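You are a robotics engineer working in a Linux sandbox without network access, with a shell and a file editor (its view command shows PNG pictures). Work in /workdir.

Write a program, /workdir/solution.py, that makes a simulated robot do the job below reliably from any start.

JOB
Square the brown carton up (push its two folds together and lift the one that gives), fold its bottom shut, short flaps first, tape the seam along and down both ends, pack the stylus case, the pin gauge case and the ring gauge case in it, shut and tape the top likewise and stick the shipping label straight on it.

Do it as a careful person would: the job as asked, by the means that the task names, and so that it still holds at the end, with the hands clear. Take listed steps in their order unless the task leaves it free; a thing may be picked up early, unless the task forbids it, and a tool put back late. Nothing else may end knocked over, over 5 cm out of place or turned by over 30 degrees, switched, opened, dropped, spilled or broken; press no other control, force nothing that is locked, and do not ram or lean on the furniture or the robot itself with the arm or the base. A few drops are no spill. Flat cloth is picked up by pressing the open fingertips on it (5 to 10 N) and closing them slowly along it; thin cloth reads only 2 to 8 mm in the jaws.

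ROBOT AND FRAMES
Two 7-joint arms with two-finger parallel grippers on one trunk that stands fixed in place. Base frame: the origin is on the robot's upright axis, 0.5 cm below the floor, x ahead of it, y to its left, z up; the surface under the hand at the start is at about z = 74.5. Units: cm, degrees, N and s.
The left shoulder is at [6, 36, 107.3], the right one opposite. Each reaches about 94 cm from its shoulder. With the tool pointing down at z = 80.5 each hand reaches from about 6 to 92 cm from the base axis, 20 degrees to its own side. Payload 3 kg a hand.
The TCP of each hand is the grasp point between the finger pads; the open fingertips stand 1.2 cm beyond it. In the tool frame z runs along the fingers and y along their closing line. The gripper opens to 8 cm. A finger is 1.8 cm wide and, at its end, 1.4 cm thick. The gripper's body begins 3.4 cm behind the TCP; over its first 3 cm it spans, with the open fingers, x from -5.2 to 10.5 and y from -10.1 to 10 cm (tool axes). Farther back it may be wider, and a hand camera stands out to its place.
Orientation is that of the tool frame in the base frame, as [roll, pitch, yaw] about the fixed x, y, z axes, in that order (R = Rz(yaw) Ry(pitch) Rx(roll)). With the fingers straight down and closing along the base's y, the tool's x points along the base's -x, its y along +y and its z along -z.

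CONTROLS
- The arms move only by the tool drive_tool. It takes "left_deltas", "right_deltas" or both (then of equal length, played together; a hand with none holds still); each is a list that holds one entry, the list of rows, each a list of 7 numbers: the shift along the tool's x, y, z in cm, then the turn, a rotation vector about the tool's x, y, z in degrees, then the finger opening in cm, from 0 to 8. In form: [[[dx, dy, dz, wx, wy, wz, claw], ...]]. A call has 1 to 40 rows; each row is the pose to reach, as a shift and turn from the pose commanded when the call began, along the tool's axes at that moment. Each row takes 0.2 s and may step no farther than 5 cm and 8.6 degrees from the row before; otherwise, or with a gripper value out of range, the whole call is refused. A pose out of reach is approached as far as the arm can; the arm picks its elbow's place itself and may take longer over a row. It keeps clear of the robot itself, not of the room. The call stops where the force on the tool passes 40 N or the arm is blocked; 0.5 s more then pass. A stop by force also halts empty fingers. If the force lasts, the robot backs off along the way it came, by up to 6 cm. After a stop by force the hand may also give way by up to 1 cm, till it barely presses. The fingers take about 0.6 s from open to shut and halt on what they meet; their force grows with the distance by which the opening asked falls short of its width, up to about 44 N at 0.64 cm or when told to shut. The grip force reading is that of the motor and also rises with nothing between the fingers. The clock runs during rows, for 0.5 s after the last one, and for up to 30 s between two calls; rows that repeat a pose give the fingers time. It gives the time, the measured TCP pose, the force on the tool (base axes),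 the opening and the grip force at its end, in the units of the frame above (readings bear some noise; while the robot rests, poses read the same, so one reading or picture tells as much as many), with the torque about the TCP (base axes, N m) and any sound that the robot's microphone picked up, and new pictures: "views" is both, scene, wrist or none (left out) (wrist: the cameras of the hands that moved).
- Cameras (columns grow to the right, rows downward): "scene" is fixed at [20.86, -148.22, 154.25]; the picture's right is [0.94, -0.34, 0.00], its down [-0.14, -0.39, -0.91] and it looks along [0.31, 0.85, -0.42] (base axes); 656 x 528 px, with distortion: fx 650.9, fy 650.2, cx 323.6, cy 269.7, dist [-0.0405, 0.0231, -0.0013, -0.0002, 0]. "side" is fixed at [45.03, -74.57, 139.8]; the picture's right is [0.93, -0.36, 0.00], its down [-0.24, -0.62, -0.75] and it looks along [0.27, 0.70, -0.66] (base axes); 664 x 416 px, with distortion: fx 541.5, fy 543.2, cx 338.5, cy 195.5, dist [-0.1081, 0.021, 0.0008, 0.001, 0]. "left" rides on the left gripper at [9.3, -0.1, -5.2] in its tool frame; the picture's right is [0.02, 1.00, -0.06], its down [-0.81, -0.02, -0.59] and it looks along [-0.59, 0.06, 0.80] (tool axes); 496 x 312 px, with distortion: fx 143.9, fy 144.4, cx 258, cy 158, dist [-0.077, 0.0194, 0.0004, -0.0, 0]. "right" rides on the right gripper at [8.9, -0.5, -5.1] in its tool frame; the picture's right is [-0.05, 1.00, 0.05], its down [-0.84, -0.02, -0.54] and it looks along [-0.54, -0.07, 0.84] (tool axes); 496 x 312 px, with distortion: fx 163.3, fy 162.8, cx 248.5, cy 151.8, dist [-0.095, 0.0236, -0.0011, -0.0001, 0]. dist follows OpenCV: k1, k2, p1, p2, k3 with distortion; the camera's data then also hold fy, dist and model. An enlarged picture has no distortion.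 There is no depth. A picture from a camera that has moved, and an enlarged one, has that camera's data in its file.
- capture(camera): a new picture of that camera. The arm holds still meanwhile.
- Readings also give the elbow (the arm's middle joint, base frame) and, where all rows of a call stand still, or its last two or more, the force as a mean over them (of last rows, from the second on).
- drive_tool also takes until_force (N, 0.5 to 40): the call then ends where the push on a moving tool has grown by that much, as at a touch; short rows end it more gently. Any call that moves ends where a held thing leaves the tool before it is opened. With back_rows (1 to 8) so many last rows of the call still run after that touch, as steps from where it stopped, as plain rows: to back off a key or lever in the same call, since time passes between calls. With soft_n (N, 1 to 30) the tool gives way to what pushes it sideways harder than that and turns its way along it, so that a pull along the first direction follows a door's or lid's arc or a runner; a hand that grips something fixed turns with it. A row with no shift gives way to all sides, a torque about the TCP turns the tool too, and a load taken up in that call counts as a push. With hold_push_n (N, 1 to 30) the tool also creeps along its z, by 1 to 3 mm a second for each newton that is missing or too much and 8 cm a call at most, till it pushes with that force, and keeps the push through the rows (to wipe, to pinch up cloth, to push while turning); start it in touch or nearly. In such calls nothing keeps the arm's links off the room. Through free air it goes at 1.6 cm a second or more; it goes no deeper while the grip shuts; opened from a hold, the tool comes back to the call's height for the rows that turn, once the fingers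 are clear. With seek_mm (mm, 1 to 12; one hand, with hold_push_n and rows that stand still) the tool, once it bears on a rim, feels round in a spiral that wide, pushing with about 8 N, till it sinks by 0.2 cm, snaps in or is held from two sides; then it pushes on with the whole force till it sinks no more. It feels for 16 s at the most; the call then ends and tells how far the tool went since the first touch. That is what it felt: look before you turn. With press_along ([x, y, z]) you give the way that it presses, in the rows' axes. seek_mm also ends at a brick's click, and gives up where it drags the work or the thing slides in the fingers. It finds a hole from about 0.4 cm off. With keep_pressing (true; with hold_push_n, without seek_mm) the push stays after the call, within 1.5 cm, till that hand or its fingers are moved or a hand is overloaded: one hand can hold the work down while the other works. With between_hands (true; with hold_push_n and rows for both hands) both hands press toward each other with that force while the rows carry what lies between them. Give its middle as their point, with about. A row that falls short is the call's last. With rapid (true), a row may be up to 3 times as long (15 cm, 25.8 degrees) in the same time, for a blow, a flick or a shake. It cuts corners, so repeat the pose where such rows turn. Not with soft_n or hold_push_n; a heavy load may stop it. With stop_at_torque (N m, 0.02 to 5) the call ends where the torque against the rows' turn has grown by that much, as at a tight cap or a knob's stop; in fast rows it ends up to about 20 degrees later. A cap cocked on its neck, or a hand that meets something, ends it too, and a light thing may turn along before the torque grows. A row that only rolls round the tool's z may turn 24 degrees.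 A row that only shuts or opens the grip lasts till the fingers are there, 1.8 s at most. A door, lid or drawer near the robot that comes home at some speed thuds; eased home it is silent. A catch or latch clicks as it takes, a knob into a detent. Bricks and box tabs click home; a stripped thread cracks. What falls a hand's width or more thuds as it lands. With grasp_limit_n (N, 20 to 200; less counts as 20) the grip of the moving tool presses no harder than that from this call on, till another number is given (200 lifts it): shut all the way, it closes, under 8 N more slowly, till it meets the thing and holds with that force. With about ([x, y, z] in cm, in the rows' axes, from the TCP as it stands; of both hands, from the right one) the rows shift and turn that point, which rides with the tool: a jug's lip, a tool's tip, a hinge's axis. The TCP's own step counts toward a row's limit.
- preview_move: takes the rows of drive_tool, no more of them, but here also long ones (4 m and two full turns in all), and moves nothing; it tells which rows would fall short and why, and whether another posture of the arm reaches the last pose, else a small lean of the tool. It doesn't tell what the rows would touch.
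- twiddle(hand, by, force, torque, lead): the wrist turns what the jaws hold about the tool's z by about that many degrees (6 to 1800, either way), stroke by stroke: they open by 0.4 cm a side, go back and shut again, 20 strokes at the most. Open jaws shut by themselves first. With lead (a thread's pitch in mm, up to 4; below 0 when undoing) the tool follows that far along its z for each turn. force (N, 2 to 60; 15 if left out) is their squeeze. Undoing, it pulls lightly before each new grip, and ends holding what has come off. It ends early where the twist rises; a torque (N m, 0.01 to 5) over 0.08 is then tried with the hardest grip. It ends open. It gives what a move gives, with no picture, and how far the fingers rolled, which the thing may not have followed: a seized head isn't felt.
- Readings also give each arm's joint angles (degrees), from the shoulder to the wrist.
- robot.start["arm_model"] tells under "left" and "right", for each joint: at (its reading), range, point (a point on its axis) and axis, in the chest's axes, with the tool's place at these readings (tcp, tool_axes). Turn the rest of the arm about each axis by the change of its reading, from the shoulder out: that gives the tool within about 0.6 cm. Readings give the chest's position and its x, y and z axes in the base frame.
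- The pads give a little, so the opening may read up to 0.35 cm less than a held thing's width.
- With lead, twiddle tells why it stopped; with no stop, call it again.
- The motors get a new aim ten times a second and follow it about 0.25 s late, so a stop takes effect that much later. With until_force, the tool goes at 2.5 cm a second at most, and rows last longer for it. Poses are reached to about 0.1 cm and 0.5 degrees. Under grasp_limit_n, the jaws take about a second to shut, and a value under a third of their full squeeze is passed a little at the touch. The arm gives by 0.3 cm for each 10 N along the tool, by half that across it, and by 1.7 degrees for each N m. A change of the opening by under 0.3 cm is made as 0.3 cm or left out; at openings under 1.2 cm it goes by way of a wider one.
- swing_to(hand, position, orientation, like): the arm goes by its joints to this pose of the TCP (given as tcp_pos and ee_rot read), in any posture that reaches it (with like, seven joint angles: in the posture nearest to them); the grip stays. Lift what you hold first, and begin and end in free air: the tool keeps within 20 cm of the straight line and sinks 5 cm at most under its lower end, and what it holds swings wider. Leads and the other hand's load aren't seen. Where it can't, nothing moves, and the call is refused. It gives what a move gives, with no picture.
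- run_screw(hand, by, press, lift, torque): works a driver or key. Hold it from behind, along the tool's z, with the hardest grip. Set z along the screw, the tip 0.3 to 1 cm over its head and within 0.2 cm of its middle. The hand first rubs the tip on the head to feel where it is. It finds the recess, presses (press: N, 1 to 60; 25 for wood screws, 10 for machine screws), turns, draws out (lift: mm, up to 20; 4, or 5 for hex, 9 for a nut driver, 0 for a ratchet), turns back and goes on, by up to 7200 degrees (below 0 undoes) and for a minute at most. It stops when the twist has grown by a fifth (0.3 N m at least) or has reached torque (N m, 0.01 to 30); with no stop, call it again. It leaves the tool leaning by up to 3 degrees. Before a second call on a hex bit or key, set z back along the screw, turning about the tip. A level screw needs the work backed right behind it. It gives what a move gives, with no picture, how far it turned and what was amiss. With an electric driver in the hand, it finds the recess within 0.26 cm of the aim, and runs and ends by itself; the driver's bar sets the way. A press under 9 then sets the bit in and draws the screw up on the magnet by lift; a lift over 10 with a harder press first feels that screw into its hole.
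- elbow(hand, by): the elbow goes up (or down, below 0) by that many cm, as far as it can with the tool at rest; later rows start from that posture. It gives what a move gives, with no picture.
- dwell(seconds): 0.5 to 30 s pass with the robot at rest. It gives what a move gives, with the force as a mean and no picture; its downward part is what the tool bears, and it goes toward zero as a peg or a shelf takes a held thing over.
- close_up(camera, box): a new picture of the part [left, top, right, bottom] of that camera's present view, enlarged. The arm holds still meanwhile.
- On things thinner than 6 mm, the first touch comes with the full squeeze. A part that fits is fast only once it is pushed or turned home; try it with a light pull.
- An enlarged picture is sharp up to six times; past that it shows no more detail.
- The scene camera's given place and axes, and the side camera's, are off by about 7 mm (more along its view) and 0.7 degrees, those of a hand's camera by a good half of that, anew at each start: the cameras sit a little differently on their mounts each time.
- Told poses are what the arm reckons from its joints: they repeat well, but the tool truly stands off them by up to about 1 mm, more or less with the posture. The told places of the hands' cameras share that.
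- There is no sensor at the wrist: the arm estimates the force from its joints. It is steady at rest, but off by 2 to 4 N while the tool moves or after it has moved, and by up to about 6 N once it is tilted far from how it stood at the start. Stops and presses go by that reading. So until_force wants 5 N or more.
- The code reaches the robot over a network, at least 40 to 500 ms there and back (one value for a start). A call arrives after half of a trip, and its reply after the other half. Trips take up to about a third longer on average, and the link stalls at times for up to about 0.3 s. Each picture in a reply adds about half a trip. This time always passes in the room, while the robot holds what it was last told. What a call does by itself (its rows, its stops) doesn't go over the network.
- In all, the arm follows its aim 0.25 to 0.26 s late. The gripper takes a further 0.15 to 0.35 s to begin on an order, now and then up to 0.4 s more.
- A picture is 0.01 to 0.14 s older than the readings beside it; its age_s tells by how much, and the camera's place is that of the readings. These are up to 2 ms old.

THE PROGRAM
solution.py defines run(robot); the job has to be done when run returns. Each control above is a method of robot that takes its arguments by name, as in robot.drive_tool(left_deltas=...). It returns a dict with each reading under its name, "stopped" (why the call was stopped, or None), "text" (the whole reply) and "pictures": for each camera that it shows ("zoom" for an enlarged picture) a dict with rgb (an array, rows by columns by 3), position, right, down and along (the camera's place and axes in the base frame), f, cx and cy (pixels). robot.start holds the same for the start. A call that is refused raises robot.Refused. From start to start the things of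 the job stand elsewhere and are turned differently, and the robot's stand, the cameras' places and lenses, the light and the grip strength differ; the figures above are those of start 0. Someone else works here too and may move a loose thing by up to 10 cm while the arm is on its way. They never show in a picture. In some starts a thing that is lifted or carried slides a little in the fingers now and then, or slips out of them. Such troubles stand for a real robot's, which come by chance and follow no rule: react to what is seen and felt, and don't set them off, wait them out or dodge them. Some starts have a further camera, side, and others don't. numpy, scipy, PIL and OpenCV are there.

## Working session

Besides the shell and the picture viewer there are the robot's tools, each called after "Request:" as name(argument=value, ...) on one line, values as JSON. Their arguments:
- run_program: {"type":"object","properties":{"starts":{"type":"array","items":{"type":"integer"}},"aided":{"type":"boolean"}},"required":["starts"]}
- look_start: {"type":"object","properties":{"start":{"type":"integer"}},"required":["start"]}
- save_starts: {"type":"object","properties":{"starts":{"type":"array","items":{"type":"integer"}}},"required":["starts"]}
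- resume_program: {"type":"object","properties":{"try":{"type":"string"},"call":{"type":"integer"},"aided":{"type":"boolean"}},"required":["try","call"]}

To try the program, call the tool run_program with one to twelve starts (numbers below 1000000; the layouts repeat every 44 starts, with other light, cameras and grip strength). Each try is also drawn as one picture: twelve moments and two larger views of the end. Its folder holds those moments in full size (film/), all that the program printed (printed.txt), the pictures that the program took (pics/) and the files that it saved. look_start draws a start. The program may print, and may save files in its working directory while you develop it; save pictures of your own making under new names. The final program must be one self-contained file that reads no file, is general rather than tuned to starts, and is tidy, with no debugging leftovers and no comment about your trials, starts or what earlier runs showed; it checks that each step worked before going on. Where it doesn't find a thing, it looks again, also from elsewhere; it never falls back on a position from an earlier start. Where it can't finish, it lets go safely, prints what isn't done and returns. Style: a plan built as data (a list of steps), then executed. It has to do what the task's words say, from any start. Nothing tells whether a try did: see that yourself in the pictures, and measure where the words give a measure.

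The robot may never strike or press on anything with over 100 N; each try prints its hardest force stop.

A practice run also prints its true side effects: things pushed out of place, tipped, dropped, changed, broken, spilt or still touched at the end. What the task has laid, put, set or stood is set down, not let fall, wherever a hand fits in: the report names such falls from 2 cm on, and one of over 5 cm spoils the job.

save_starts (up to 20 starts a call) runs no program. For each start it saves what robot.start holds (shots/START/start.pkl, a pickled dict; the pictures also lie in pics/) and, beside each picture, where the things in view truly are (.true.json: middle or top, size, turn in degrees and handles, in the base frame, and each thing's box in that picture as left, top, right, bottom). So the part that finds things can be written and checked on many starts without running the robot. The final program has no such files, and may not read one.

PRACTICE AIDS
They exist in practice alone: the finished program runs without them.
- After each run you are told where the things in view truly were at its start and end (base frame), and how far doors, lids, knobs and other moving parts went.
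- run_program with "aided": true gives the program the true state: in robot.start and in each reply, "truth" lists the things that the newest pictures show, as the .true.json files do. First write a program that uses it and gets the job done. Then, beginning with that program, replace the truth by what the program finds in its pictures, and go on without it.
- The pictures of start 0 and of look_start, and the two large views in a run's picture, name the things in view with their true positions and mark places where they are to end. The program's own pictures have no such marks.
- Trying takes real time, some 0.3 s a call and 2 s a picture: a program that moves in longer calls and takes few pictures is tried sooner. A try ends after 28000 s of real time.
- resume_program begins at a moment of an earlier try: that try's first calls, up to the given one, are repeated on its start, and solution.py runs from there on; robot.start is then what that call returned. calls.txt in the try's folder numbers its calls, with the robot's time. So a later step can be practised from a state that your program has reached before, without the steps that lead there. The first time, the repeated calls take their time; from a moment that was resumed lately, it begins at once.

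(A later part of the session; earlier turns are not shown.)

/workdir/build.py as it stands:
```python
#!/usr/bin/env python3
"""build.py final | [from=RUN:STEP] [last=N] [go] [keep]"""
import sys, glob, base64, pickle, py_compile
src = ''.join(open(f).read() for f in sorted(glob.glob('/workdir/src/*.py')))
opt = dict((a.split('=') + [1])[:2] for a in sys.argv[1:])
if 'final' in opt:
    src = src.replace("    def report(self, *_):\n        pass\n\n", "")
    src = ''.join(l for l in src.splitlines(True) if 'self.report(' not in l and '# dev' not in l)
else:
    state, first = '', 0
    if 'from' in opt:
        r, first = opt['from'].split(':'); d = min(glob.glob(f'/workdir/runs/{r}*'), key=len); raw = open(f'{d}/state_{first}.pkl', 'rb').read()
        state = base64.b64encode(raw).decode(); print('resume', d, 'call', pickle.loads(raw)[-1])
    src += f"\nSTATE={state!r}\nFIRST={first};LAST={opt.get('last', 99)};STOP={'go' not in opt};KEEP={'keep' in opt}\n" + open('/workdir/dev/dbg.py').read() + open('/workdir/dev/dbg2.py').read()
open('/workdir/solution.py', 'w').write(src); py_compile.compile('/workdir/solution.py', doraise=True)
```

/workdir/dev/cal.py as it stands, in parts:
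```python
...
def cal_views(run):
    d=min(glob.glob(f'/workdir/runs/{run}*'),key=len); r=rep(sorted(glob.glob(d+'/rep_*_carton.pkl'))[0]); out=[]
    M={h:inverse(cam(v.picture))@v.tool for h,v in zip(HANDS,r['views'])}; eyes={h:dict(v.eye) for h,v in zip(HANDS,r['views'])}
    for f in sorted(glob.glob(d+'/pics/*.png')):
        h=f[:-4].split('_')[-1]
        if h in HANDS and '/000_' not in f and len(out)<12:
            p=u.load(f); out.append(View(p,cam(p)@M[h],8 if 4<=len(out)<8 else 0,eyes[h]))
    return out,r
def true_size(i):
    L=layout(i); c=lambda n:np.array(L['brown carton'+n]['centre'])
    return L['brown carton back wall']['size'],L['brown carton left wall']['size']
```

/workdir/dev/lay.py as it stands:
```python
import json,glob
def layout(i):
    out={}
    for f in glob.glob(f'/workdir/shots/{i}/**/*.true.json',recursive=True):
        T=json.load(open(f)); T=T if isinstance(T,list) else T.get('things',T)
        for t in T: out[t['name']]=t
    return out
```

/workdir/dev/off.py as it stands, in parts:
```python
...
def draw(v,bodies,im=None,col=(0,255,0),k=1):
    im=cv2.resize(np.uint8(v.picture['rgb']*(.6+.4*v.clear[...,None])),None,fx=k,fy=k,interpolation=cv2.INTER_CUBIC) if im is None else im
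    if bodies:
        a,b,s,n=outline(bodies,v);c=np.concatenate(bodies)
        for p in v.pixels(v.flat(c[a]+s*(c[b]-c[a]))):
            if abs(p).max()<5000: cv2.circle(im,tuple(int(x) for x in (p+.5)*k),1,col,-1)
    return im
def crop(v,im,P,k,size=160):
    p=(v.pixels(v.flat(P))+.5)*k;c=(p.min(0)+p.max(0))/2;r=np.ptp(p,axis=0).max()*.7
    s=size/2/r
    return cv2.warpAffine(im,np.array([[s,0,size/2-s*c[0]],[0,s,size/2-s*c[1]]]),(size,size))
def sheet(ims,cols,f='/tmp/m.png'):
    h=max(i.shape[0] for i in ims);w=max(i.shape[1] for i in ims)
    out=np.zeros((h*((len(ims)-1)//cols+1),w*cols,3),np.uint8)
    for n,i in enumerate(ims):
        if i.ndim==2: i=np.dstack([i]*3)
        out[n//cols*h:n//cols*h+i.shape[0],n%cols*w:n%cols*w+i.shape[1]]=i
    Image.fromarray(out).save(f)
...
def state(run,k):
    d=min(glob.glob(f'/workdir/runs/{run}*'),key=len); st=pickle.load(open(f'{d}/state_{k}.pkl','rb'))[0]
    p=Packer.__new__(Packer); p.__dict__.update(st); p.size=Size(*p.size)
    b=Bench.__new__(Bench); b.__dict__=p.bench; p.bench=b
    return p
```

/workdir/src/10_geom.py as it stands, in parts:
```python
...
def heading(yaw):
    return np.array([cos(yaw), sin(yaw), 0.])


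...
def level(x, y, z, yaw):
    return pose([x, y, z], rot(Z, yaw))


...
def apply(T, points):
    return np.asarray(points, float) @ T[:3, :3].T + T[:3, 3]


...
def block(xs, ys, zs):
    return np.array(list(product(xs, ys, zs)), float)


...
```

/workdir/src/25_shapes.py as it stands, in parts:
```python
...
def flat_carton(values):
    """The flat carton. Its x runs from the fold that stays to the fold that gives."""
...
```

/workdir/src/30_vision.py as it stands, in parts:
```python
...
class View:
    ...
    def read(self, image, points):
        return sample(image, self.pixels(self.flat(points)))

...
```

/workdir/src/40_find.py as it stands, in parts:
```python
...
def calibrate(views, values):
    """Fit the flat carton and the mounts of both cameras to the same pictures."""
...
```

```bash
cd /workdir && cat dev/cal.py /tmp/a.py dev/off.py; sed -n 1,110p src/70_steps.py
```

```text
exec(open('/workdir/dev/off.py').read())
from lay import layout
def cam(p): return pose(p['position'],np.column_stack([p[k] for k in ('right','down','along')]))
def cal_views(run):
    d=min(glob.glob(f'/workdir/runs/{run}*'),key=len); r=rep(sorted(glob.glob(d+'/rep_*_carton.pkl'))[0]); out=[]
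    M={h:inverse(cam(v.picture))@v.tool for h,v in zip(HANDS,r['views'])}; eyes={h:dict(v.eye) for h,v in zip(HANDS,r['views'])}
    for f in sorted(glob.glob(d+'/pics/*.png')):
        h=f[:-4].split('_')[-1]
        if h in HANDS and '/000_' not in f and len(out)<12:
            p=u.load(f); out.append(View(p,cam(p)@M[h],8 if 4<=len(out)<8 else 0,eyes[h]))
    return out,r
def true_size(i):
    L=layout(i); c=lambda n:np.array(L['brown carton'+n]['centre'])
    return L['brown carton back wall']['size'],L['brown carton left wall']['size']
exec(open('/workdir/dev/cal.py').read())
ims=[]
for s in (1,2,7,12,21,23):
    views,r=cal_views(f'098_start{s}'); p=state(f'098_start{s}',1)
    sup,v=calibrate(views[:8],p.carton)
    print(s,true_size(s),'%.2f'%sup,v[4:],views[0].eye['mount'],views[1].eye['mount'])
    if s==23: ims=[crop(w,draw(w,flat_carton(v),k=3),np.concatenate(flat_carton(v)),3,340) for w in views[:8]]
sheet(ims,4)
import sys,glob,json,pickle,time
sys.path.insert(0,'/workdir/dev')
from PIL import Image
import u
for f in sorted(glob.glob('/workdir/src/*.py')): exec(compile(open(f).read(),f,'exec'))
np.set_printoptions(precision=2,suppress=True,linewidth=200)
def start_view(i,h):
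    s=pickle.load(open(f'/workdir/shots/{i}/start.pkl','rb'))
    T=pose(s[h+'_tcp_pos'],Rotation.from_euler('xyz',s[h+'_ee_rot'],degrees=True).as_matrix())
    v=View(s['pictures'][h],T,8,{'mount':np.zeros(6)})
    v.balance(block(range(40,85),range(-70,20),(74,)))
    return v
def draw(v,bodies,im=None,col=(0,255,0),k=1):
    im=cv2.resize(np.uint8(v.picture['rgb']*(.6+.4*v.clear[...,None])),None,fx=k,fy=k,interpolation=cv2.INTER_CUBIC) if im is None else im
    if bodies:
        a,b,s,n=outline(bodies,v);c=np.concatenate(bodies)
        for p in v.pixels(v.flat(c[a]+s*(c[b]-c[a]))):
            if abs(p).max()<5000: cv2.circle(im,tuple(int(x) for x in (p+.5)*k),1,col,-1)
    return im
def crop(v,im,P,k,size=160):
    p=(v.pixels(v.flat(P))+.5)*k;c=(p.min(0)+p.max(0))/2;r=np.ptp(p,axis=0).max()*.7
    s=size/2/r
    return cv2.warpAffine(im,np.array([[s,0,size/2-s*c[0]],[0,s,size/2-s*c[1]]]),(size,size))
def sheet(ims,cols,f='/tmp/m.png'):
    h=max(i.shape[0] for i in ims);w=max(i.shape[1] for i in ims)
    out=np.zeros((h*((len(ims)-1)//cols+1),w*cols,3),np.uint8)
    for n,i in enumerate(ims):
        if i.ndim==2: i=np.dstack([i]*3)
        out[n//cols*h:n//cols*h+i.shape[0],n%cols*w:n%cols*w+i.shape[1]]=i
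    Image.fromarray(out).save(f)
def rep(f):
    what,state,size,rim,prior,values,vs,truth=pickle.load(open(f,'rb')); views=[]
    for pic,tool,clear,eye in vs:
        v=View(pic,tool,0,eye); v.clear=np.float32(clear); views.append(v)
    return dict(what=what,state=state,size=size and Size(*size),rim=rim,prior=prior,values=values,views=views,truth=truth)
def state(run,k):
    d=min(glob.glob(f'/workdir/runs/{run}*'),key=len); st=pickle.load(open(f'{d}/state_{k}.pkl','rb'))[0]
    p=Packer.__new__(Packer); p.__dict__.update(st); p.size=Size(*p.size)
    b=Bench.__new__(Bench); b.__dict__=p.bench; p.bench=b
    return p


# ---------------------------------------------------------------- the steps

CREASING = 5  # seconds for which a crease is held, so that it sets


class Packer(Worker):
    """The steps of the plan. Each starts from what it sees and raises Failed unless it has worked."""

    def measure_carton(self):
        """Find the flat carton, feel the bench's height through it and true up both cameras on it."""
        rig = self.rig
        views = self.overview()
        for view in views[:2]:
            view.balance(block(range(40, 85), range(-70, 20), (74.5,)))
        self.carton = read_slots(views, find_flat_carton(views[:2]))
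        middle = self.carton[[0, 1, 3]]
        for hand, turn in ((LEFT, 30), (LEFT, -30), (RIGHT, -45), (RIGHT, 45)):
            goal = within(hand, eyeing(middle, bearing(middle - SHOULDER[hand]) + turn, 34, 31), 64)
            self.travel({hand: (goal, 8), OTHER[hand]: self.lookout(OTHER[hand], 8)})
            views.append(rig.look(hand))
        for view in views[4:]:
            _, values = search(flat_carton, self.carton, 'card', [view], 12, (0,), cell=1)
            if np.linalg.norm((values - self.carton)[:2]) > 3.5:
                raise Failed('the carton moved while it was measured')
        self.travel({RIGHT: (pose(middle + 5 * Z, down(wrap(self.carton[2], 180))), 8)})
        if not rig.shift(RIGHT, -6 * Z, 1.5, until_force=7):
            raise Failed('the carton was not felt')
        rig.shift(RIGHT, -.3 * Z)
        self.carton[3] = rig.tool(RIGHT)[2, 3] - FINGERTIP - .74 - .035 * self.carton[6]
        rig.shift(RIGHT, 4 * Z)
        for _ in range(2):
            support, self.carton = calibrate(views, self.carton)
            self.carton = read_slots(views, self.carton)
        self.report('carton', support, self.carton, flat_carton, [])
        if support < .7:
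            raise Failed('the pictures of the carton disagree')
        length, breadth, width = self.carton[4:]
        self.size = Size(length - width, width, breadth - width - .15)

    def survey_bench(self):
        """Find the tools, the cases, the leaflet and the bench's edge."""
        views, z, things = self.overview(), self.carton[3], {}
        edge = find_edge(views[:2], self.carton)
        views = [view.without(self.bodies()) for view in views]
        for name, kind in KINDS.items():
            things[name] = self.identify(name, views, z)
            views = [view.without((kind.shape if name == FEEDER else kind.bulk)(things[name])) for view in views]
        self.bench = Bench(z, edge, find_leaflet(views[2:], z), find_clutter(views, z), things)

    def square_up(self):
        """Push the two folds together, lift the one that gives and bend the carton past square."""
        rig, size = self.rig, self.size
        self.watch()
        self.settle(needs_to_open(size))
        frame = self.frame()
        e = frame[:3, 0]

        def both(stations, speed, **options):
            return rig.move(placed(frame, dict(zip(HANDS, map(list, zip(*stations))))), speed, **options)

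        def squeezing(by, lift):
            return stop_fold(size, by + .2), lift_fold(size, 2, (.2 - by) * X + lift * Z)
        self.travel(placed(frame, {hand: moved(station, 3 * Z) for hand, station in zip(HANDS, squeezing(-1.2, 0))}))
        both([squeezing(-1.2, .05)], 5)
        lift = .1 + rig.aim[RIGHT][2, 3] - rig.tool(RIGHT)[2, 3]
        by, push = 0, 0
        while push < 5:
            by += .15
            if by > 1.3:
                raise Failed('the folds are not felt')
            both([squeezing(by, lift)], 2)
            push = (rig.force(RIGHT) - rig.force(LEFT)) @ e / 2
        both([squeezing(by + .05, 2)], 2)
        both([squeezing(by + .7, 2)], .7)
        arc = [(stop_fold(size, np.interp(corner, (12, 40, 64), (by + .9, by + .2, .1)), corner),
                lift_fold(size, corner, -np.interp(corner, (12, 30, 76), (by + .3, .3, .1)) * (X * cos(corner) + Z * sin(corner))))
               for corner in range(12, 77, 4)]
        if both(arc[:9], 5, until_force=14):
            raise Failed('the fold does not give')
        both(arc[9:], 3)
        press = .6
        for _ in range(2):
            rig.move({RIGHT: placed(frame, lift_fold(size, 77, -press * Z))}, 2)
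            press += np.clip((16 - rig.force(RIGHT)[2]) * .035, -.4, .4)
        if rig.force(RIGHT)[2] < 7:
            raise Failed('the carton has not risen')
        both([(stop_fold(size, (77 - corner) / 8, 76), lift_fold(size, corner, -press * Z)) for corner in range(78, 91, 4)], 3)
        rig.move({LEFT: placed(frame, [moved(stop_fold(size, -5, 76), 2 * Z), moved(stop_fold(size, -13), 16 * Z)])})
        corners = [*range(90, 131, 5), 131, 131, *range(130, 54, -5)]
        depths = [press - .25 * ramp(c, 110, 120) for c in corners[:11]] + [np.interp(c, (75, 95), (.1, press - .25)) for c in corners[11:]]
        bending = [placed(frame, lift_fold(size, corner, -depth * Z)) for corner, depth in zip(corners, depths)]
        rig.move({RIGHT: bending[:11]}, 7)
        rig.move({RIGHT: bending[11:]}, 7)
        rig.shift(RIGHT, 2 * e + 3 * Z)
        self.state, self.rim = 'lying', size.flap + size.height
        self.carton = np.r_[apply(frame, (cos(57) - 1) * size.width / 2 * X)[:2], self.carton[2:4], 57, 0, 0]
        self.watch((20, 0, 0))

    def stand_up(self):
        """Stand the carton on its top flaps, by one of its bottom flaps."""
        rig, size, frame, corner = self.rig, self.size, self.frame(), self.carton[4]
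        pinch = frame @ raise_tube(size, corner, 90, 0)
        self.travel({RIGHT: (pinch @ pose(-4 * Z), 3.5)})
        rig.move({RIGHT: pinch}, 6)
        if not .15 < rig.grip(RIGHT, 0) < .9:
            raise Failed('the flap is not between the fingers')
        rig.move({RIGHT: [frame @ raise_tube(size, np.interp(tilt, (0, 90), (66, corner)), tilt, 3.5)
                          for tilt in range(90, -1, -10)]}, 8, 25)
```

```bash
cd /workdir && cat > /tmp/a.py <<'E'
exec(open('/workdir/dev/cal.py').read())
ims=[]
for s in (1,2,7,12,21,23):
    views,r=cal_views(f'098_start{s}'); p=state(f'098_start{s}',2)
    sup,v=calibrate(views[:8],p.carton)
    print(s,true_size(s),'%.2f'%sup,v[4:],views[0].eye['mount'],views[1].eye['mount'])
    if s==23: ims=[crop(w,draw(w,flat_carton(v),k=3),np.concatenate(flat_carton(v)),3,340) for w in views[:8]]
sheet(ims,4)
E
python3 /tmp/a.py
```

```text
Traceback (most recent call last):
  File "/tmp/a.py", line 6, in <module>
    print(s,true_size(s),'%.2f'%sup,v[4:],views[0].eye['mount'],views[1].eye['mount'])
            ~~~~~~~~~^^^
  File "<string>", line 14, in true_size
KeyError: 'size'
```

View /tmp/m.png

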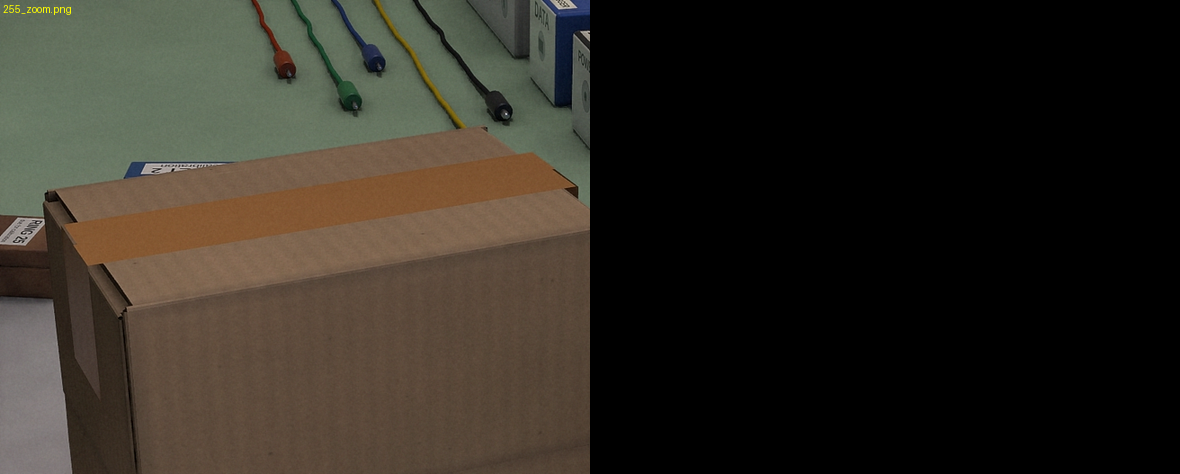

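```bash
cd /workdir && cat dev/lay.py; python3 - <<'E'
import sys; sys.path.insert(0,'dev')
from lay import layout
L=layout(23)
for k,v in L.items():
    if 'carton' in k or 'label' in k: print(k,{a:b for a,b in v.items() if a not in('name','box','picture')})
E
```

```text
import json,glob
def layout(i):
    out={}
    for f in glob.glob(f'/workdir/shots/{i}/**/*.true.json',recursive=True):
        T=json.load(open(f)); T=T if isinstance(T,list) else T.get('things',T)
        for t in T: out[t['name']]=t
    return out
brown carton inside {'top': [59.4, -21.0, 81.3], 'size': [19.4, 12.1], 'yaw': -130.0}
shipping label {'centre': [82.3, 19.3, 81.8], 'size': [7.6, 11.4, 0.0], 'yaw': -59.0, 'tilt': 0, 'foot_top_z': [81.7, 81.9]}
brown carton back bottom flap {'centre': [47.8, -28.6, 75.3], 'handles': [[43.7, -29.6, 75.3]], 'moves': 'turns', 'axis': [-0.64, -0.77, 0.0], 'pivot': [50.4, -30.8, 75.3], 'now': 0.0, 'shut_open': [90.0, 0.0]}
brown carton right bottom flap {'centre': [45.8, -31.7, 74.7], 'handles': [[45.1, -28.4, 74.6]], 'moves': 'turns', 'axis': [0.64, 0.77, -0.03], 'pivot': [48.4, -33.8, 74.7], 'now': -0.0, 'shut_open': [90.0, 0.0]}
brown carton back wall {'centre': [54.2, -33.9, 75.3], 'moves': 'turns', 'axis': [-0.77, 0.64, 0.0], 'pivot': [47.6, -41.8, 75.1], 'now': 178.0, 'shut_open': [90.0, 0.0]}
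brown carton right wall {'centre': [51.8, -36.7, 74.7], 'moves': 'turns', 'axis': [-0.77, 0.64, 0.0], 'pivot': [56.1, -31.6, 74.6], 'now': 2.0, 'shut_open': [90.0, 0.0]}
brown carton front bottom flap {'centre': [56.3, -18.4, 74.5], 'handles': [[56.5, -14.1, 74.5]], 'moves': 'turns', 'axis': [0.64, 0.77, 0.0], 'pivot': [58.9, -20.6, 74.5], 'now': 0.0, 'shut_open': [90.0, 0.0]}
brown carton right top flap {'centre': [57.9, -41.8, 74.7], 'handles': [[59.9, -43.4, 74.7]], 'moves': 'turns', 'axis': [-0.64, -0.77, 0.03], 'pivot': [55.3, -39.6, 74.7], 'now': -0.0, 'shut_open': [90.0, 0.0]}
brown carton back top flap {'centre': [60.5, -39.2, 75.3], 'handles': [[62.5, -40.8, 75.3]], 'moves': 'turns', 'axis': [0.64, 0.77, 0.0], 'pivot': [57.9, -37.0, 75.3], 'now': 0.0, 'shut_open': [90.0, 0.0]}
brown carton left bottom flap {'centre': [59.0, -15.8, 75.1], 'handles': [[55.7, -15.8, 75.2]], 'moves': 'turns', 'axis': [-0.64, -0.77, 0.03], 'pivot': [61.6, -18.0, 75.1], 'now': 0.0, 'shut_open': [90.0, 0.0]}
brown carton left wall {'centre': [65.0, -20.9, 75.1], 'moves': 'turns', 'axis': [-0.77, 0.64, 0.0], 'pivot': [60.7, -26.0, 75.2], 'now': 2.0, 'shut_open': [90.0, 0.0]}
brown carton front top flap {'centre': [69.0, -29.0, 74.5], 'handles': [[71.0, -30.6, 74.5]], 'moves': 'turns', 'axis': [-0.64, -0.77, 0.0], 'pivot': [66.4, -26.8, 74.5], 'now': 0.0, 'shut_open': [90.0, 0.0]}
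brown carton left top flap {'centre': [71.1, -25.9, 75.1], 'handles': [[73.0, -27.6, 75.1]], 'moves': 'turns', 'axis': [0.64, 0.77, -0.03], 'pivot': [68.5, -23.8, 75.1], 'now': 0.0, 'shut_open': [90.0, 0.0]}
```

```bash
cd /workdir && python3 - <<'E'
s=open('dev/cal.py').read()
s=s[:s.index('def true_size')]+'''def true_size(i):
    L=layout(i); c=lambda n:np.array(L['brown carton '+n]['pivot']); l,w=np.array(L['brown carton inside']['size'])+1.2
    h=np.mean([np.linalg.norm(c(a+' top flap')-c(a+' bottom flap')) for a in ('back','front')])
    return np.array([l+w,h+w+.15,w])
'''
open('dev/cal.py','w').write(s)
E
python3 /tmp/a.py
```

```text
Traceback (most recent call last):
  File "/tmp/a.py", line 6, in <module>
    print(s,true_size(s),'%.2f'%sup,v[4:],views[0].eye['mount'],views[1].eye['mount'])
            ~~~~~~~~~^^^
  File "<string>", line 14, in true_size
  File "<string>", line 13, in <lambda>
KeyError: 'brown carton back bottom flap'
```

View /tmp/m.png

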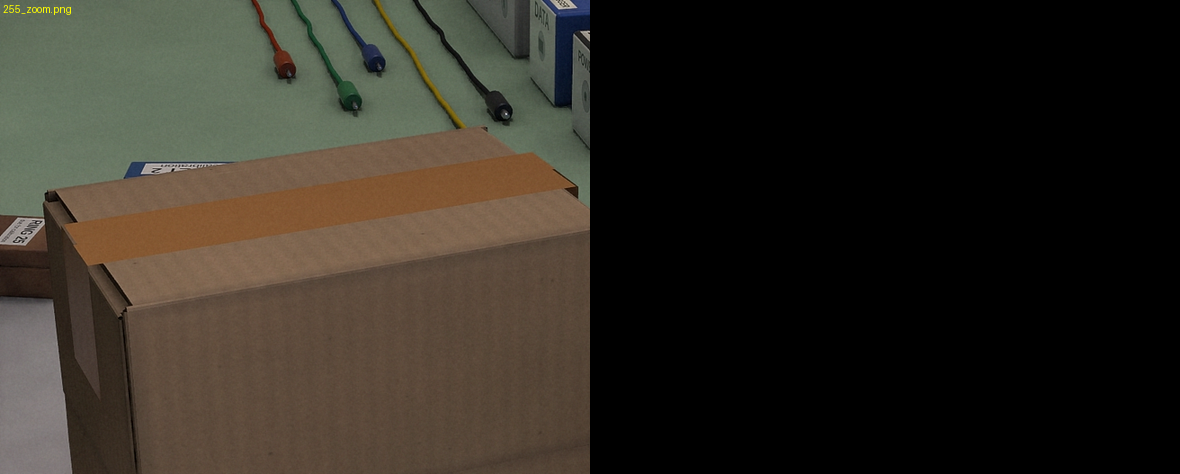

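```bash
cd /workdir && python3 - <<'E'
s=open('dev/cal.py').read()
s=s[:s.index('def true_size')]+'''def true_size(i):
    L=layout(i); c=lambda n:np.array(L['brown carton '+n]['pivot']); I=L['brown carton inside']; l,w=np.array(I['size'])+1.2
    n=np.cross(heading(I['yaw']),Z)
    side=lambda t:np.mean([c(a+t)@n for a in ('back','front') if 'brown carton '+a+t in L])
    h=abs(side(' top flap')-side(' bottom flap'))
    return np.array([l+w,h+w+.15,w])
'''
open('dev/cal.py','w').write(s)
E
python3 /tmp/a.py
```

```text
1 [32.5  nan 13.1] 0.85 [33.   22.55 13.09] [ 0.38 -0.48 -0.18  0.03 -0.02 -0.07] [ 0.16  0.37 -0.12  0.27 -0.33 -0.54]
2 [34.1  24.62 14.4 ] 0.84 [34.45 24.9  14.67] [ 0.28 -0.03 -0.6  -0.21 -0.53 -0.22] [-0.09 -0.06  0.19 -0.21 -0.44 -0.21]
7 [34.1  24.68 15.3 ] 0.86 [34.24 24.76 15.49] [-0.43 -0.26  0.68 -0.23 -0.63 -0.21] [ 0.07 -0.18 -0.28 -0.47 -0.1  -0.09]
12 [34.7  23.98 14.  ] 0.82 [34.9  24.25 14.  ] [ 0.03 -0.31 -0.2  -0.15 -0.1  -0.18] [ 0.65 -0.39 -0.79 -0.69 -0.35 -0.24]
21 [34.  24.2 14.3] 0.86 [34.09 24.34 14.25] [ 0.13 -0.19  0.44 -0.21 -0.26 -0.29] [-0.49 -0.03 -0.05 -0.45 -0.08  0.05]
23 [33.9  23.18 13.3 ] 0.80 [34.76 23.55 13.51] [-0.4   0.35  0.58 -0.29  0.08  0.11] [ 0.51 -0.06 -0.08 -0.1  -0.55 -0.67]
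numpy/_core/fromnumeric.py:3860: RuntimeWarning: Mean of empty slice.
  return _methods._mean(a, axis=axis, dtype=dtype,
numpy/_core/_methods.py:144: RuntimeWarning: invalid value encountered in scalar divide
  ret = ret.dtype.type(ret / rcount)
```

View /tmp/m.png

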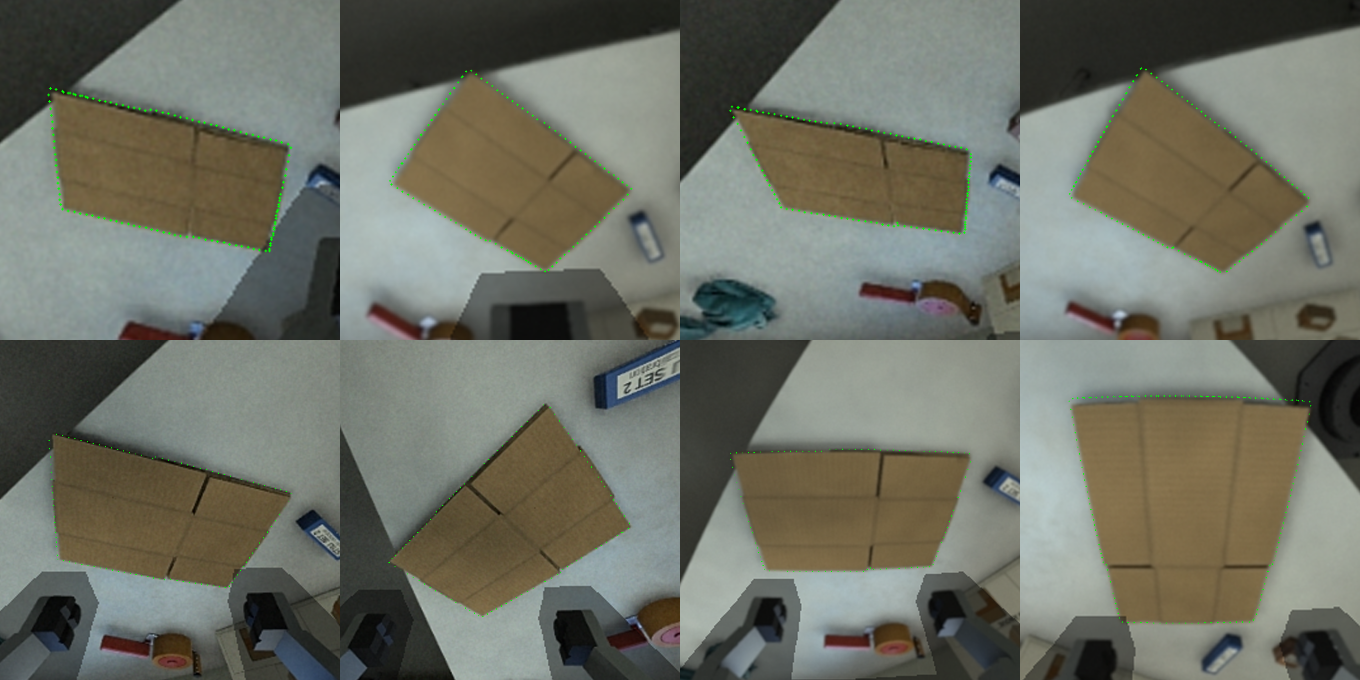

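```bash
cd /workdir && cat > /tmp/a.py <<'E'
exec(open('/workdir/dev/cal.py').read())
s=23
views,r=cal_views(f'098_start{s}'); p=state(f'098_start{s}',2)
sup,v=calibrate(views[:8],p.carton)
ims=[]
F=level(v[0],v[1],v[3],v[2])
for w in views[4:8]:
    im=draw(w,flat_carton(v),k=8)
    for e in (1,-1):
        ims.append(crop(w,im,apply(F,block((e*v[4]/2-2,e*v[4]/2+2),(0,9),(0,))),8,330))
sheet(ims,4)
E
python3 /tmp/a.py
```

```text
(no output)
```

View /tmp/m.png

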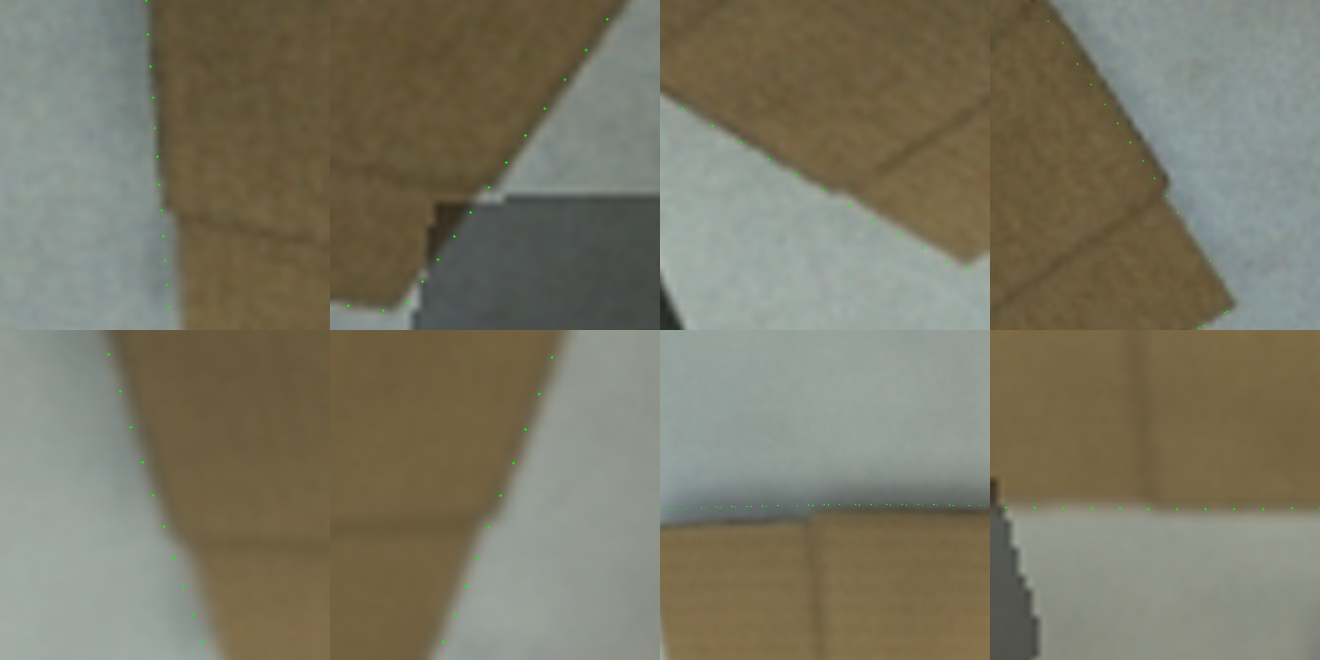

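```bash
cd /workdir && ls -d runs/09[0-8]* | tr '\n' ' ' && cat > /tmp/a.py <<'E'
exec(open('/workdir/dev/cal.py').read())
import warnings; warnings.simplefilter('ignore')
def mk(o,i):
    def flat_carton(values):
        x, y, yaw, z, length, breadth, width = values
        a, b, rise, h = length / 2, breadth / 2, .035 * width, (breadth-width)/2
        def slab(x0,x1,z0,z1,half): return np.r_[block((x0,),(-half,half),(z0,z0+.4)),block((x1,),(-half,half),(z1,z1+.4))]
        parts=[slab(i-a,a-width-i,0,0,b),slab(width-a+i,a-i,rise+.4,rise+.4,b),slab(i-a,width-a-i,.4,.4+rise,b-.45),slab(a-width+i,a-i,0,rise,b-.45),
               np.r_[block((-a-o,),(-h,h),(0,.8)),block((a+o,),(-h,h),(rise,rise+.8))]]
        return [apply(level(x, y, z, yaw), part) for part in parts]
    return flat_carton
D={s:(cal_views(f'098_start{s}')[0],state(f'098_start{s}',2)) for s in (1,2,7,12,21,23)}
for o,i in ((0,.35),(.2,.2)):
  flat_carton=mk(o,i)
  for s,(views,p) in D.items():
    sup,v=calibrate(views[:8],p.carton)
    print(s,'%.2f'%sup,v[4:]-true_size(s),views[0].eye['mount'],views[1].eye['mount'])
E
python3 /tmp/a.py
```

```text
runs/090_start2 runs/091_start2 runs/092_start2 runs/093_start2 runs/094_start2 runs/095_start2 runs/096_start1 runs/096_start2 runs/096_start23 runs/096_start7 runs/097_start2 runs/098_start1 runs/098_start12 runs/098_start2 runs/098_start21 runs/098_start23 runs/098_start7 1 0.96 [ 0.38   nan -0.01] [ 0.48 -0.64 -0.13 -0.13 -0.14 -0.11] [ 0.06  0.39 -0.02  0.24 -0.34 -0.56]
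2 0.93 [0.36 0.28 0.27] [ 0.22 -0.03 -0.61 -0.21 -0.5  -0.18] [-0.12 -0.05  0.2  -0.25 -0.41 -0.17]
7 0.93 [0.02 0.02 0.19] [-0.52 -0.2   0.73 -0.2  -0.56 -0.2 ] [-0.02 -0.23 -0.25 -0.53 -0.04 -0.14]
12 0.95 [0.21 0.28 0.  ] [ 0.02 -0.3  -0.2  -0.13 -0.07 -0.17] [ 0.6  -0.45 -0.87 -0.78 -0.2  -0.24]
21 0.93 [ 0.05  0.12 -0.05] [ 0.08 -0.19  0.5  -0.21 -0.29 -0.25] [-0.56 -0.03 -0.09 -0.43  0.04  0.08]
23 0.91 [0.38 0.28 0.21] [-0.51  0.34  0.73 -0.31  0.03  0.16] [ 0.45 -0.1   0.05 -0.27 -0.59 -0.58]
1 0.96 [ 0.04   nan -0.01] [ 0.47 -0.63 -0.13 -0.12 -0.13 -0.12] [ 0.06  0.4  -0.03  0.24 -0.33 -0.56]
2 0.92 [0.04 0.3  0.27] [ 0.22 -0.03 -0.62 -0.2  -0.5  -0.19] [-0.11 -0.05  0.19 -0.25 -0.43 -0.18]
7 0.93 [-0.31  0.02  0.19] [-0.52 -0.18  0.73 -0.19 -0.56 -0.2 ] [-0.04 -0.22 -0.25 -0.53 -0.03 -0.16]
12 0.94 [-0.11  0.29  0.  ] [ 0.02 -0.3  -0.21 -0.14 -0.07 -0.17] [ 0.6  -0.45 -0.88 -0.78 -0.2  -0.23]
21 0.93 [-0.28  0.13 -0.05] [ 0.08 -0.19  0.49 -0.2  -0.28 -0.25] [-0.55 -0.03 -0.09 -0.43  0.04  0.07]
23 0.91 [0.03 0.29 0.21] [-0.51  0.33  0.73 -0.32  0.03  0.15] [ 0.47 -0.09  0.05 -0.26 -0.6  -0.58]
```

```bash
cd /workdir && cat dev/dbg.py dev/dbg2.py | head -150; cat xp.sh lg.sh; grep -n "def eyeing" -A8 src/45_ways.py; grep -n "flat_carton" src/*.py
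```

```text
# ================= development layer
import pickle, base64, traceback, time
np.set_printoptions(precision=2, suppress=True, linewidth=200)
def log(*a):
    with open('log.txt', 'a') as f: print(*a, file=f)
DBG = {'n': 0, 'truth': {}, 'fresh': {}, 'views': []}
_call, _drive, _look = Rig.call, Rig.drive, Rig.look
def call(self, control, **kw):
    DBG['n'] += 1
    r = _call(self, control, **kw)
    if r.get('truth'):
        DBG['fresh'] = {t['name']: t for t in r['truth']}; DBG['truth'].update(DBG['fresh'])
    if control == 'swing_to': log(f"#{DBG['n']} t={r['t']} swing", kw['hand'], np.array(r[kw['hand'] + '_joint angles']).round())
    return r
def drive(self, paths, options):
    try: return _drive(self, paths, options)
    finally:
        r = self.reading; msg = f"#{DBG['n']} t={r['t']}"
        for h, p in paths.items():
            e = apart(p[-1][0], self.tool(h))
            msg += f" {h[0]}:{self.tool(h)[:3,3].round(1)} e={e[0]:.2f} F={self.force(h).round()} g={self.opening(h):.1f}"
            q = np.array(r[h + '_joint angles'])
            if min((q - [-166, -99, -166, 6, -165, -33, -209]).min(), ([166, 99, 166, 174, 165, 179, 119] - q).min()) < 6: msg += f" q={q.round()}"
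            if r[h + '_elbow'][1] * SIDE[h] < 16: msg += f" el={np.round(r[h + '_elbow'])}"
        skip = ('stops so far', 't:', 'left_', 'right_', 'chest', 'truth')
        extra = ' | '.join(l for l in r['text'].split('\n') if l and not l.startswith(skip) and 'joints allow' not in l)
        log(' '.join(msg.replace('. ', ' ').replace('.]', ']').split()), angles(), 'TOUCH' if 'as was asked' in extra else extra[:220])
def angles():
    return ' '.join(f"{''.join(w[0] for w in n[13:].split()[:2])}={t['now']:.0f}" for n, t in sorted(DBG['fresh'].items()) if 'now' in t and n.startswith('brown') and abs(t['now']) > 1.6 and n[13:] not in ('back wall',) and not (abs(t['now'] - 90) < 1.2 and ('wall' in n or 'bottom' in n))) + place()
def place():
    t = DBG['fresh'].get('brown carton inside')
    if not t: return ''
    now = np.r_[t.get('centre', t.get('top')), t['yaw']]
    if abs(now - DBG.get('place', 0)).max() < .25: return ''
    DBG['place'] = now
    return ' @' + ','.join(f'{v:g}' for v in now)
def look(self, hand, at=None):
    v = _look(self, hand, at); v.n = DBG['n']
    DBG['views'].append((DBG['n'], hand, v.picture, v.tool, self.opening(hand), dict(DBG['fresh'])))
    return v
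Rig.call, Rig.drive, Rig.look = call, drive, look
from PIL import Image
def report(self, what, score, values, shape, views):
    t = DBG['fresh'].get(what) or DBG['fresh'].get('red ' + what) or (what == 'carton' and self.state == 'standing' and DBG['fresh'].get('brown carton inside'))
    log(f'   {what} {score:.2f}', ' '.join(f'{v:.2f}' for v in values), *(['| true', t.get('centre', t.get('top')), t['yaw']] if t else []), angles() if what == 'carton' else '')
    if views: pickle.dump((what, self.state, self.size and tuple(self.size), self.rim, self.carton, values, [(v.picture, v.tool, v.clear > .5, {k: x for k, x in v.eye.items() if k != 'last'}) for v in views], dict(DBG['truth'])), open(f'rep_{views[-1].n:03d}_{what.split()[0]}.pkl', 'wb'))
    for v in views:
        im = v.picture['rgb'].copy(); bodies = shape(values); c = np.concatenate(bodies)
        a, b, s, n = outline(bodies, v)
        for p in v.pixels(v.flat(c[a] + s * (c[b] - c[a]))):
            if abs(p).max() < 5000: cv2.circle(im, tuple(int(round(x)) for x in p), 1, (0, 255, 0), -1)
        Image.fromarray(im).save(f"fit_{v.n:03d}_{what.split()[0]}.jpg")
Worker.report = report
def dump(packer, k):
    rig = packer.rig; state = dict(packer.__dict__); del state['rig']
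    eyes = {h: {a: b for a, b in e.items() if a != 'last'} for h, e in rig.eyes.items()}
    if state['bench']: state['bench'] = state['bench'].__dict__
    state['held'] = {h: tuple(l) for h, l in state['held'].items()}
    if state['size']: state['size'] = tuple(state['size'])
    pickle.dump((state, rig.aim, rig.claw, eyes, DBG['n']), open(f'state_{k}.pkl', 'wb'))
_init = Packer.__init__
def init(self, robot):
    _init(self, robot)
    if STATE:
        state, self.rig.aim, self.rig.claw, self.rig.eyes, DBG['n'] = pickle.loads(base64.b64decode(STATE))
        self.__dict__.update(state)
        for h in HANDS:
            if apart(self.rig.aim[h], self.rig.tool(h))[0] > 1.2: self.rig.aim[h], self.rig.claw[h] = self.rig.tool(h), round(self.rig.opening(h), 1)
        self.held = {h: Load(*l) for h, l in self.held.items()}
        if self.size: self.size = Size(*self.size)
        if self.bench: b = Bench.__new__(Bench); b.__dict__ = self.bench; self.bench = b
Packer.__init__ = init
def peek(rig, p, r, cam='scene'):
    pic = DBG.get(cam) or DBG.setdefault(cam, rig.call('capture', camera=cam)['pictures'][cam])
    d = np.asarray(p) - pic['position']; z = d @ pic['along']; c = np.array([d @ pic['right'], d @ pic['down']]) / z * pic['f'] + [pic['cx'], pic['cy']]
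    size = np.array(pic['rgb'].shape[1::-1]); half = size * min(pic['f'] * r / z / size[1], .5); c = np.clip(c, half, size - half)
    rig.call('close_up', camera=cam, box=[int(x) for x in np.r_[c - half, c + half]])
def wrapped(k, step):
    def action(packer, *a):
        if DBG.get('step') != k: dump(packer, k)
        DBG['step'] = k
        log(f"== {k} {step.what} (call {DBG['n']})")
        try: return step.action(packer, *a)
        except Exception as e:
            log('!!', repr(e)[:300] if isinstance(e, Failed) else traceback.format_exc()[-900:], [f'{f.name}:{f.lineno}' for f in traceback.extract_tb(e.__traceback__)][1:5])
            if packer.carton is not None: peek(packer.rig, packer.carton[[0, 1, 3]] + 10 * Z, 28)
            if STOP: raise KeyboardInterrupt
            raise
    return step._replace(action=action)
PLAN = [wrapped(k, s) for k, s in enumerate(PLAN)][FIRST:LAST]
_run = run
def run(robot):
    packers = []
    def keep(self, robot): init(self, robot); packers.append(self)
    Packer.__init__ = keep
    try:
        _run(robot); dump(packers[0], DBG.get('step', 98) + 1); log(f"== end (call {DBG['n']})")
    except KeyboardInterrupt: pass
    except Exception: log('!! crash', traceback.format_exc()[-600:])
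    if KEEP: pickle.dump(DBG, open('data.pkl', 'wb'))
#!/bin/bash
# xp.sh [build args] <<E : dev build with an appended experiment that may redefine run / PLAN
/workdir/build.py "$@"; cat >> /workdir/solution.py; python3 -m py_compile /workdir/solution.py
#!/bin/bash
# lg.sh [run-prefix] [tail n] : log of a run + montage of its last fits/peeks in /tmp/m.png
D=$(ls -d /workdir/runs/${1}* | sort -V | tail -1); echo $D; tail -${2:-200} $D/log.txt | cut -c1-260; cat $D/printed.txt
27:def eyeing(target, yaw, slant, distance):
28-    """The pose whose camera looks at a target along a yaw, slanted out of the vertical."""
29-    turn = rot(Z, yaw) @ rot(Y, 34 - slant) @ down(0)
30-    return pose(target - distance * (heading(yaw) * sin(slant) - Z * cos(slant)) - turn @ [9, 0, -5], turn)
31-
32-
33-def stop_fold(size, squeeze, corner=0):
34-    """The left fingers as a stop for the lower fold. The carton only buckles open if they meet its very middle."""
35-    height, lean = (np.interp(corner, (12, 60, 76), run) for run in ((.5, .9, 2.2), (10, 20, 27)))
src/25_shapes.py:27:def flat_carton(values):
src/40_find.py:15:def find_flat_carton(views, known=None):
src/40_find.py:20:    _, values = search(flat_carton, values, 'card', views, 9, range(-90, 90, 6), cell=1)
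src/40_find.py:22:    support, values = fit(flat_carton, values, slack, 'card', views, (3.5, 2.5, 1.6, 1, .6))
src/40_find.py:49:        return flat_carton(all_values[:7])
src/60_job.py:34:        return flat_carton if self.state == 'flat' else open_carton(self.size, self.rim, self.state == 'lying')
src/70_steps.py:17:        self.carton = read_slots(views, find_flat_carton(views[:2]))
src/70_steps.py:24:            _, values = search(flat_carton, self.carton, 'card', [view], 12, (0,), cell=1)
src/70_steps.py:36:        self.report('carton', support, self.carton, flat_carton, [])
```

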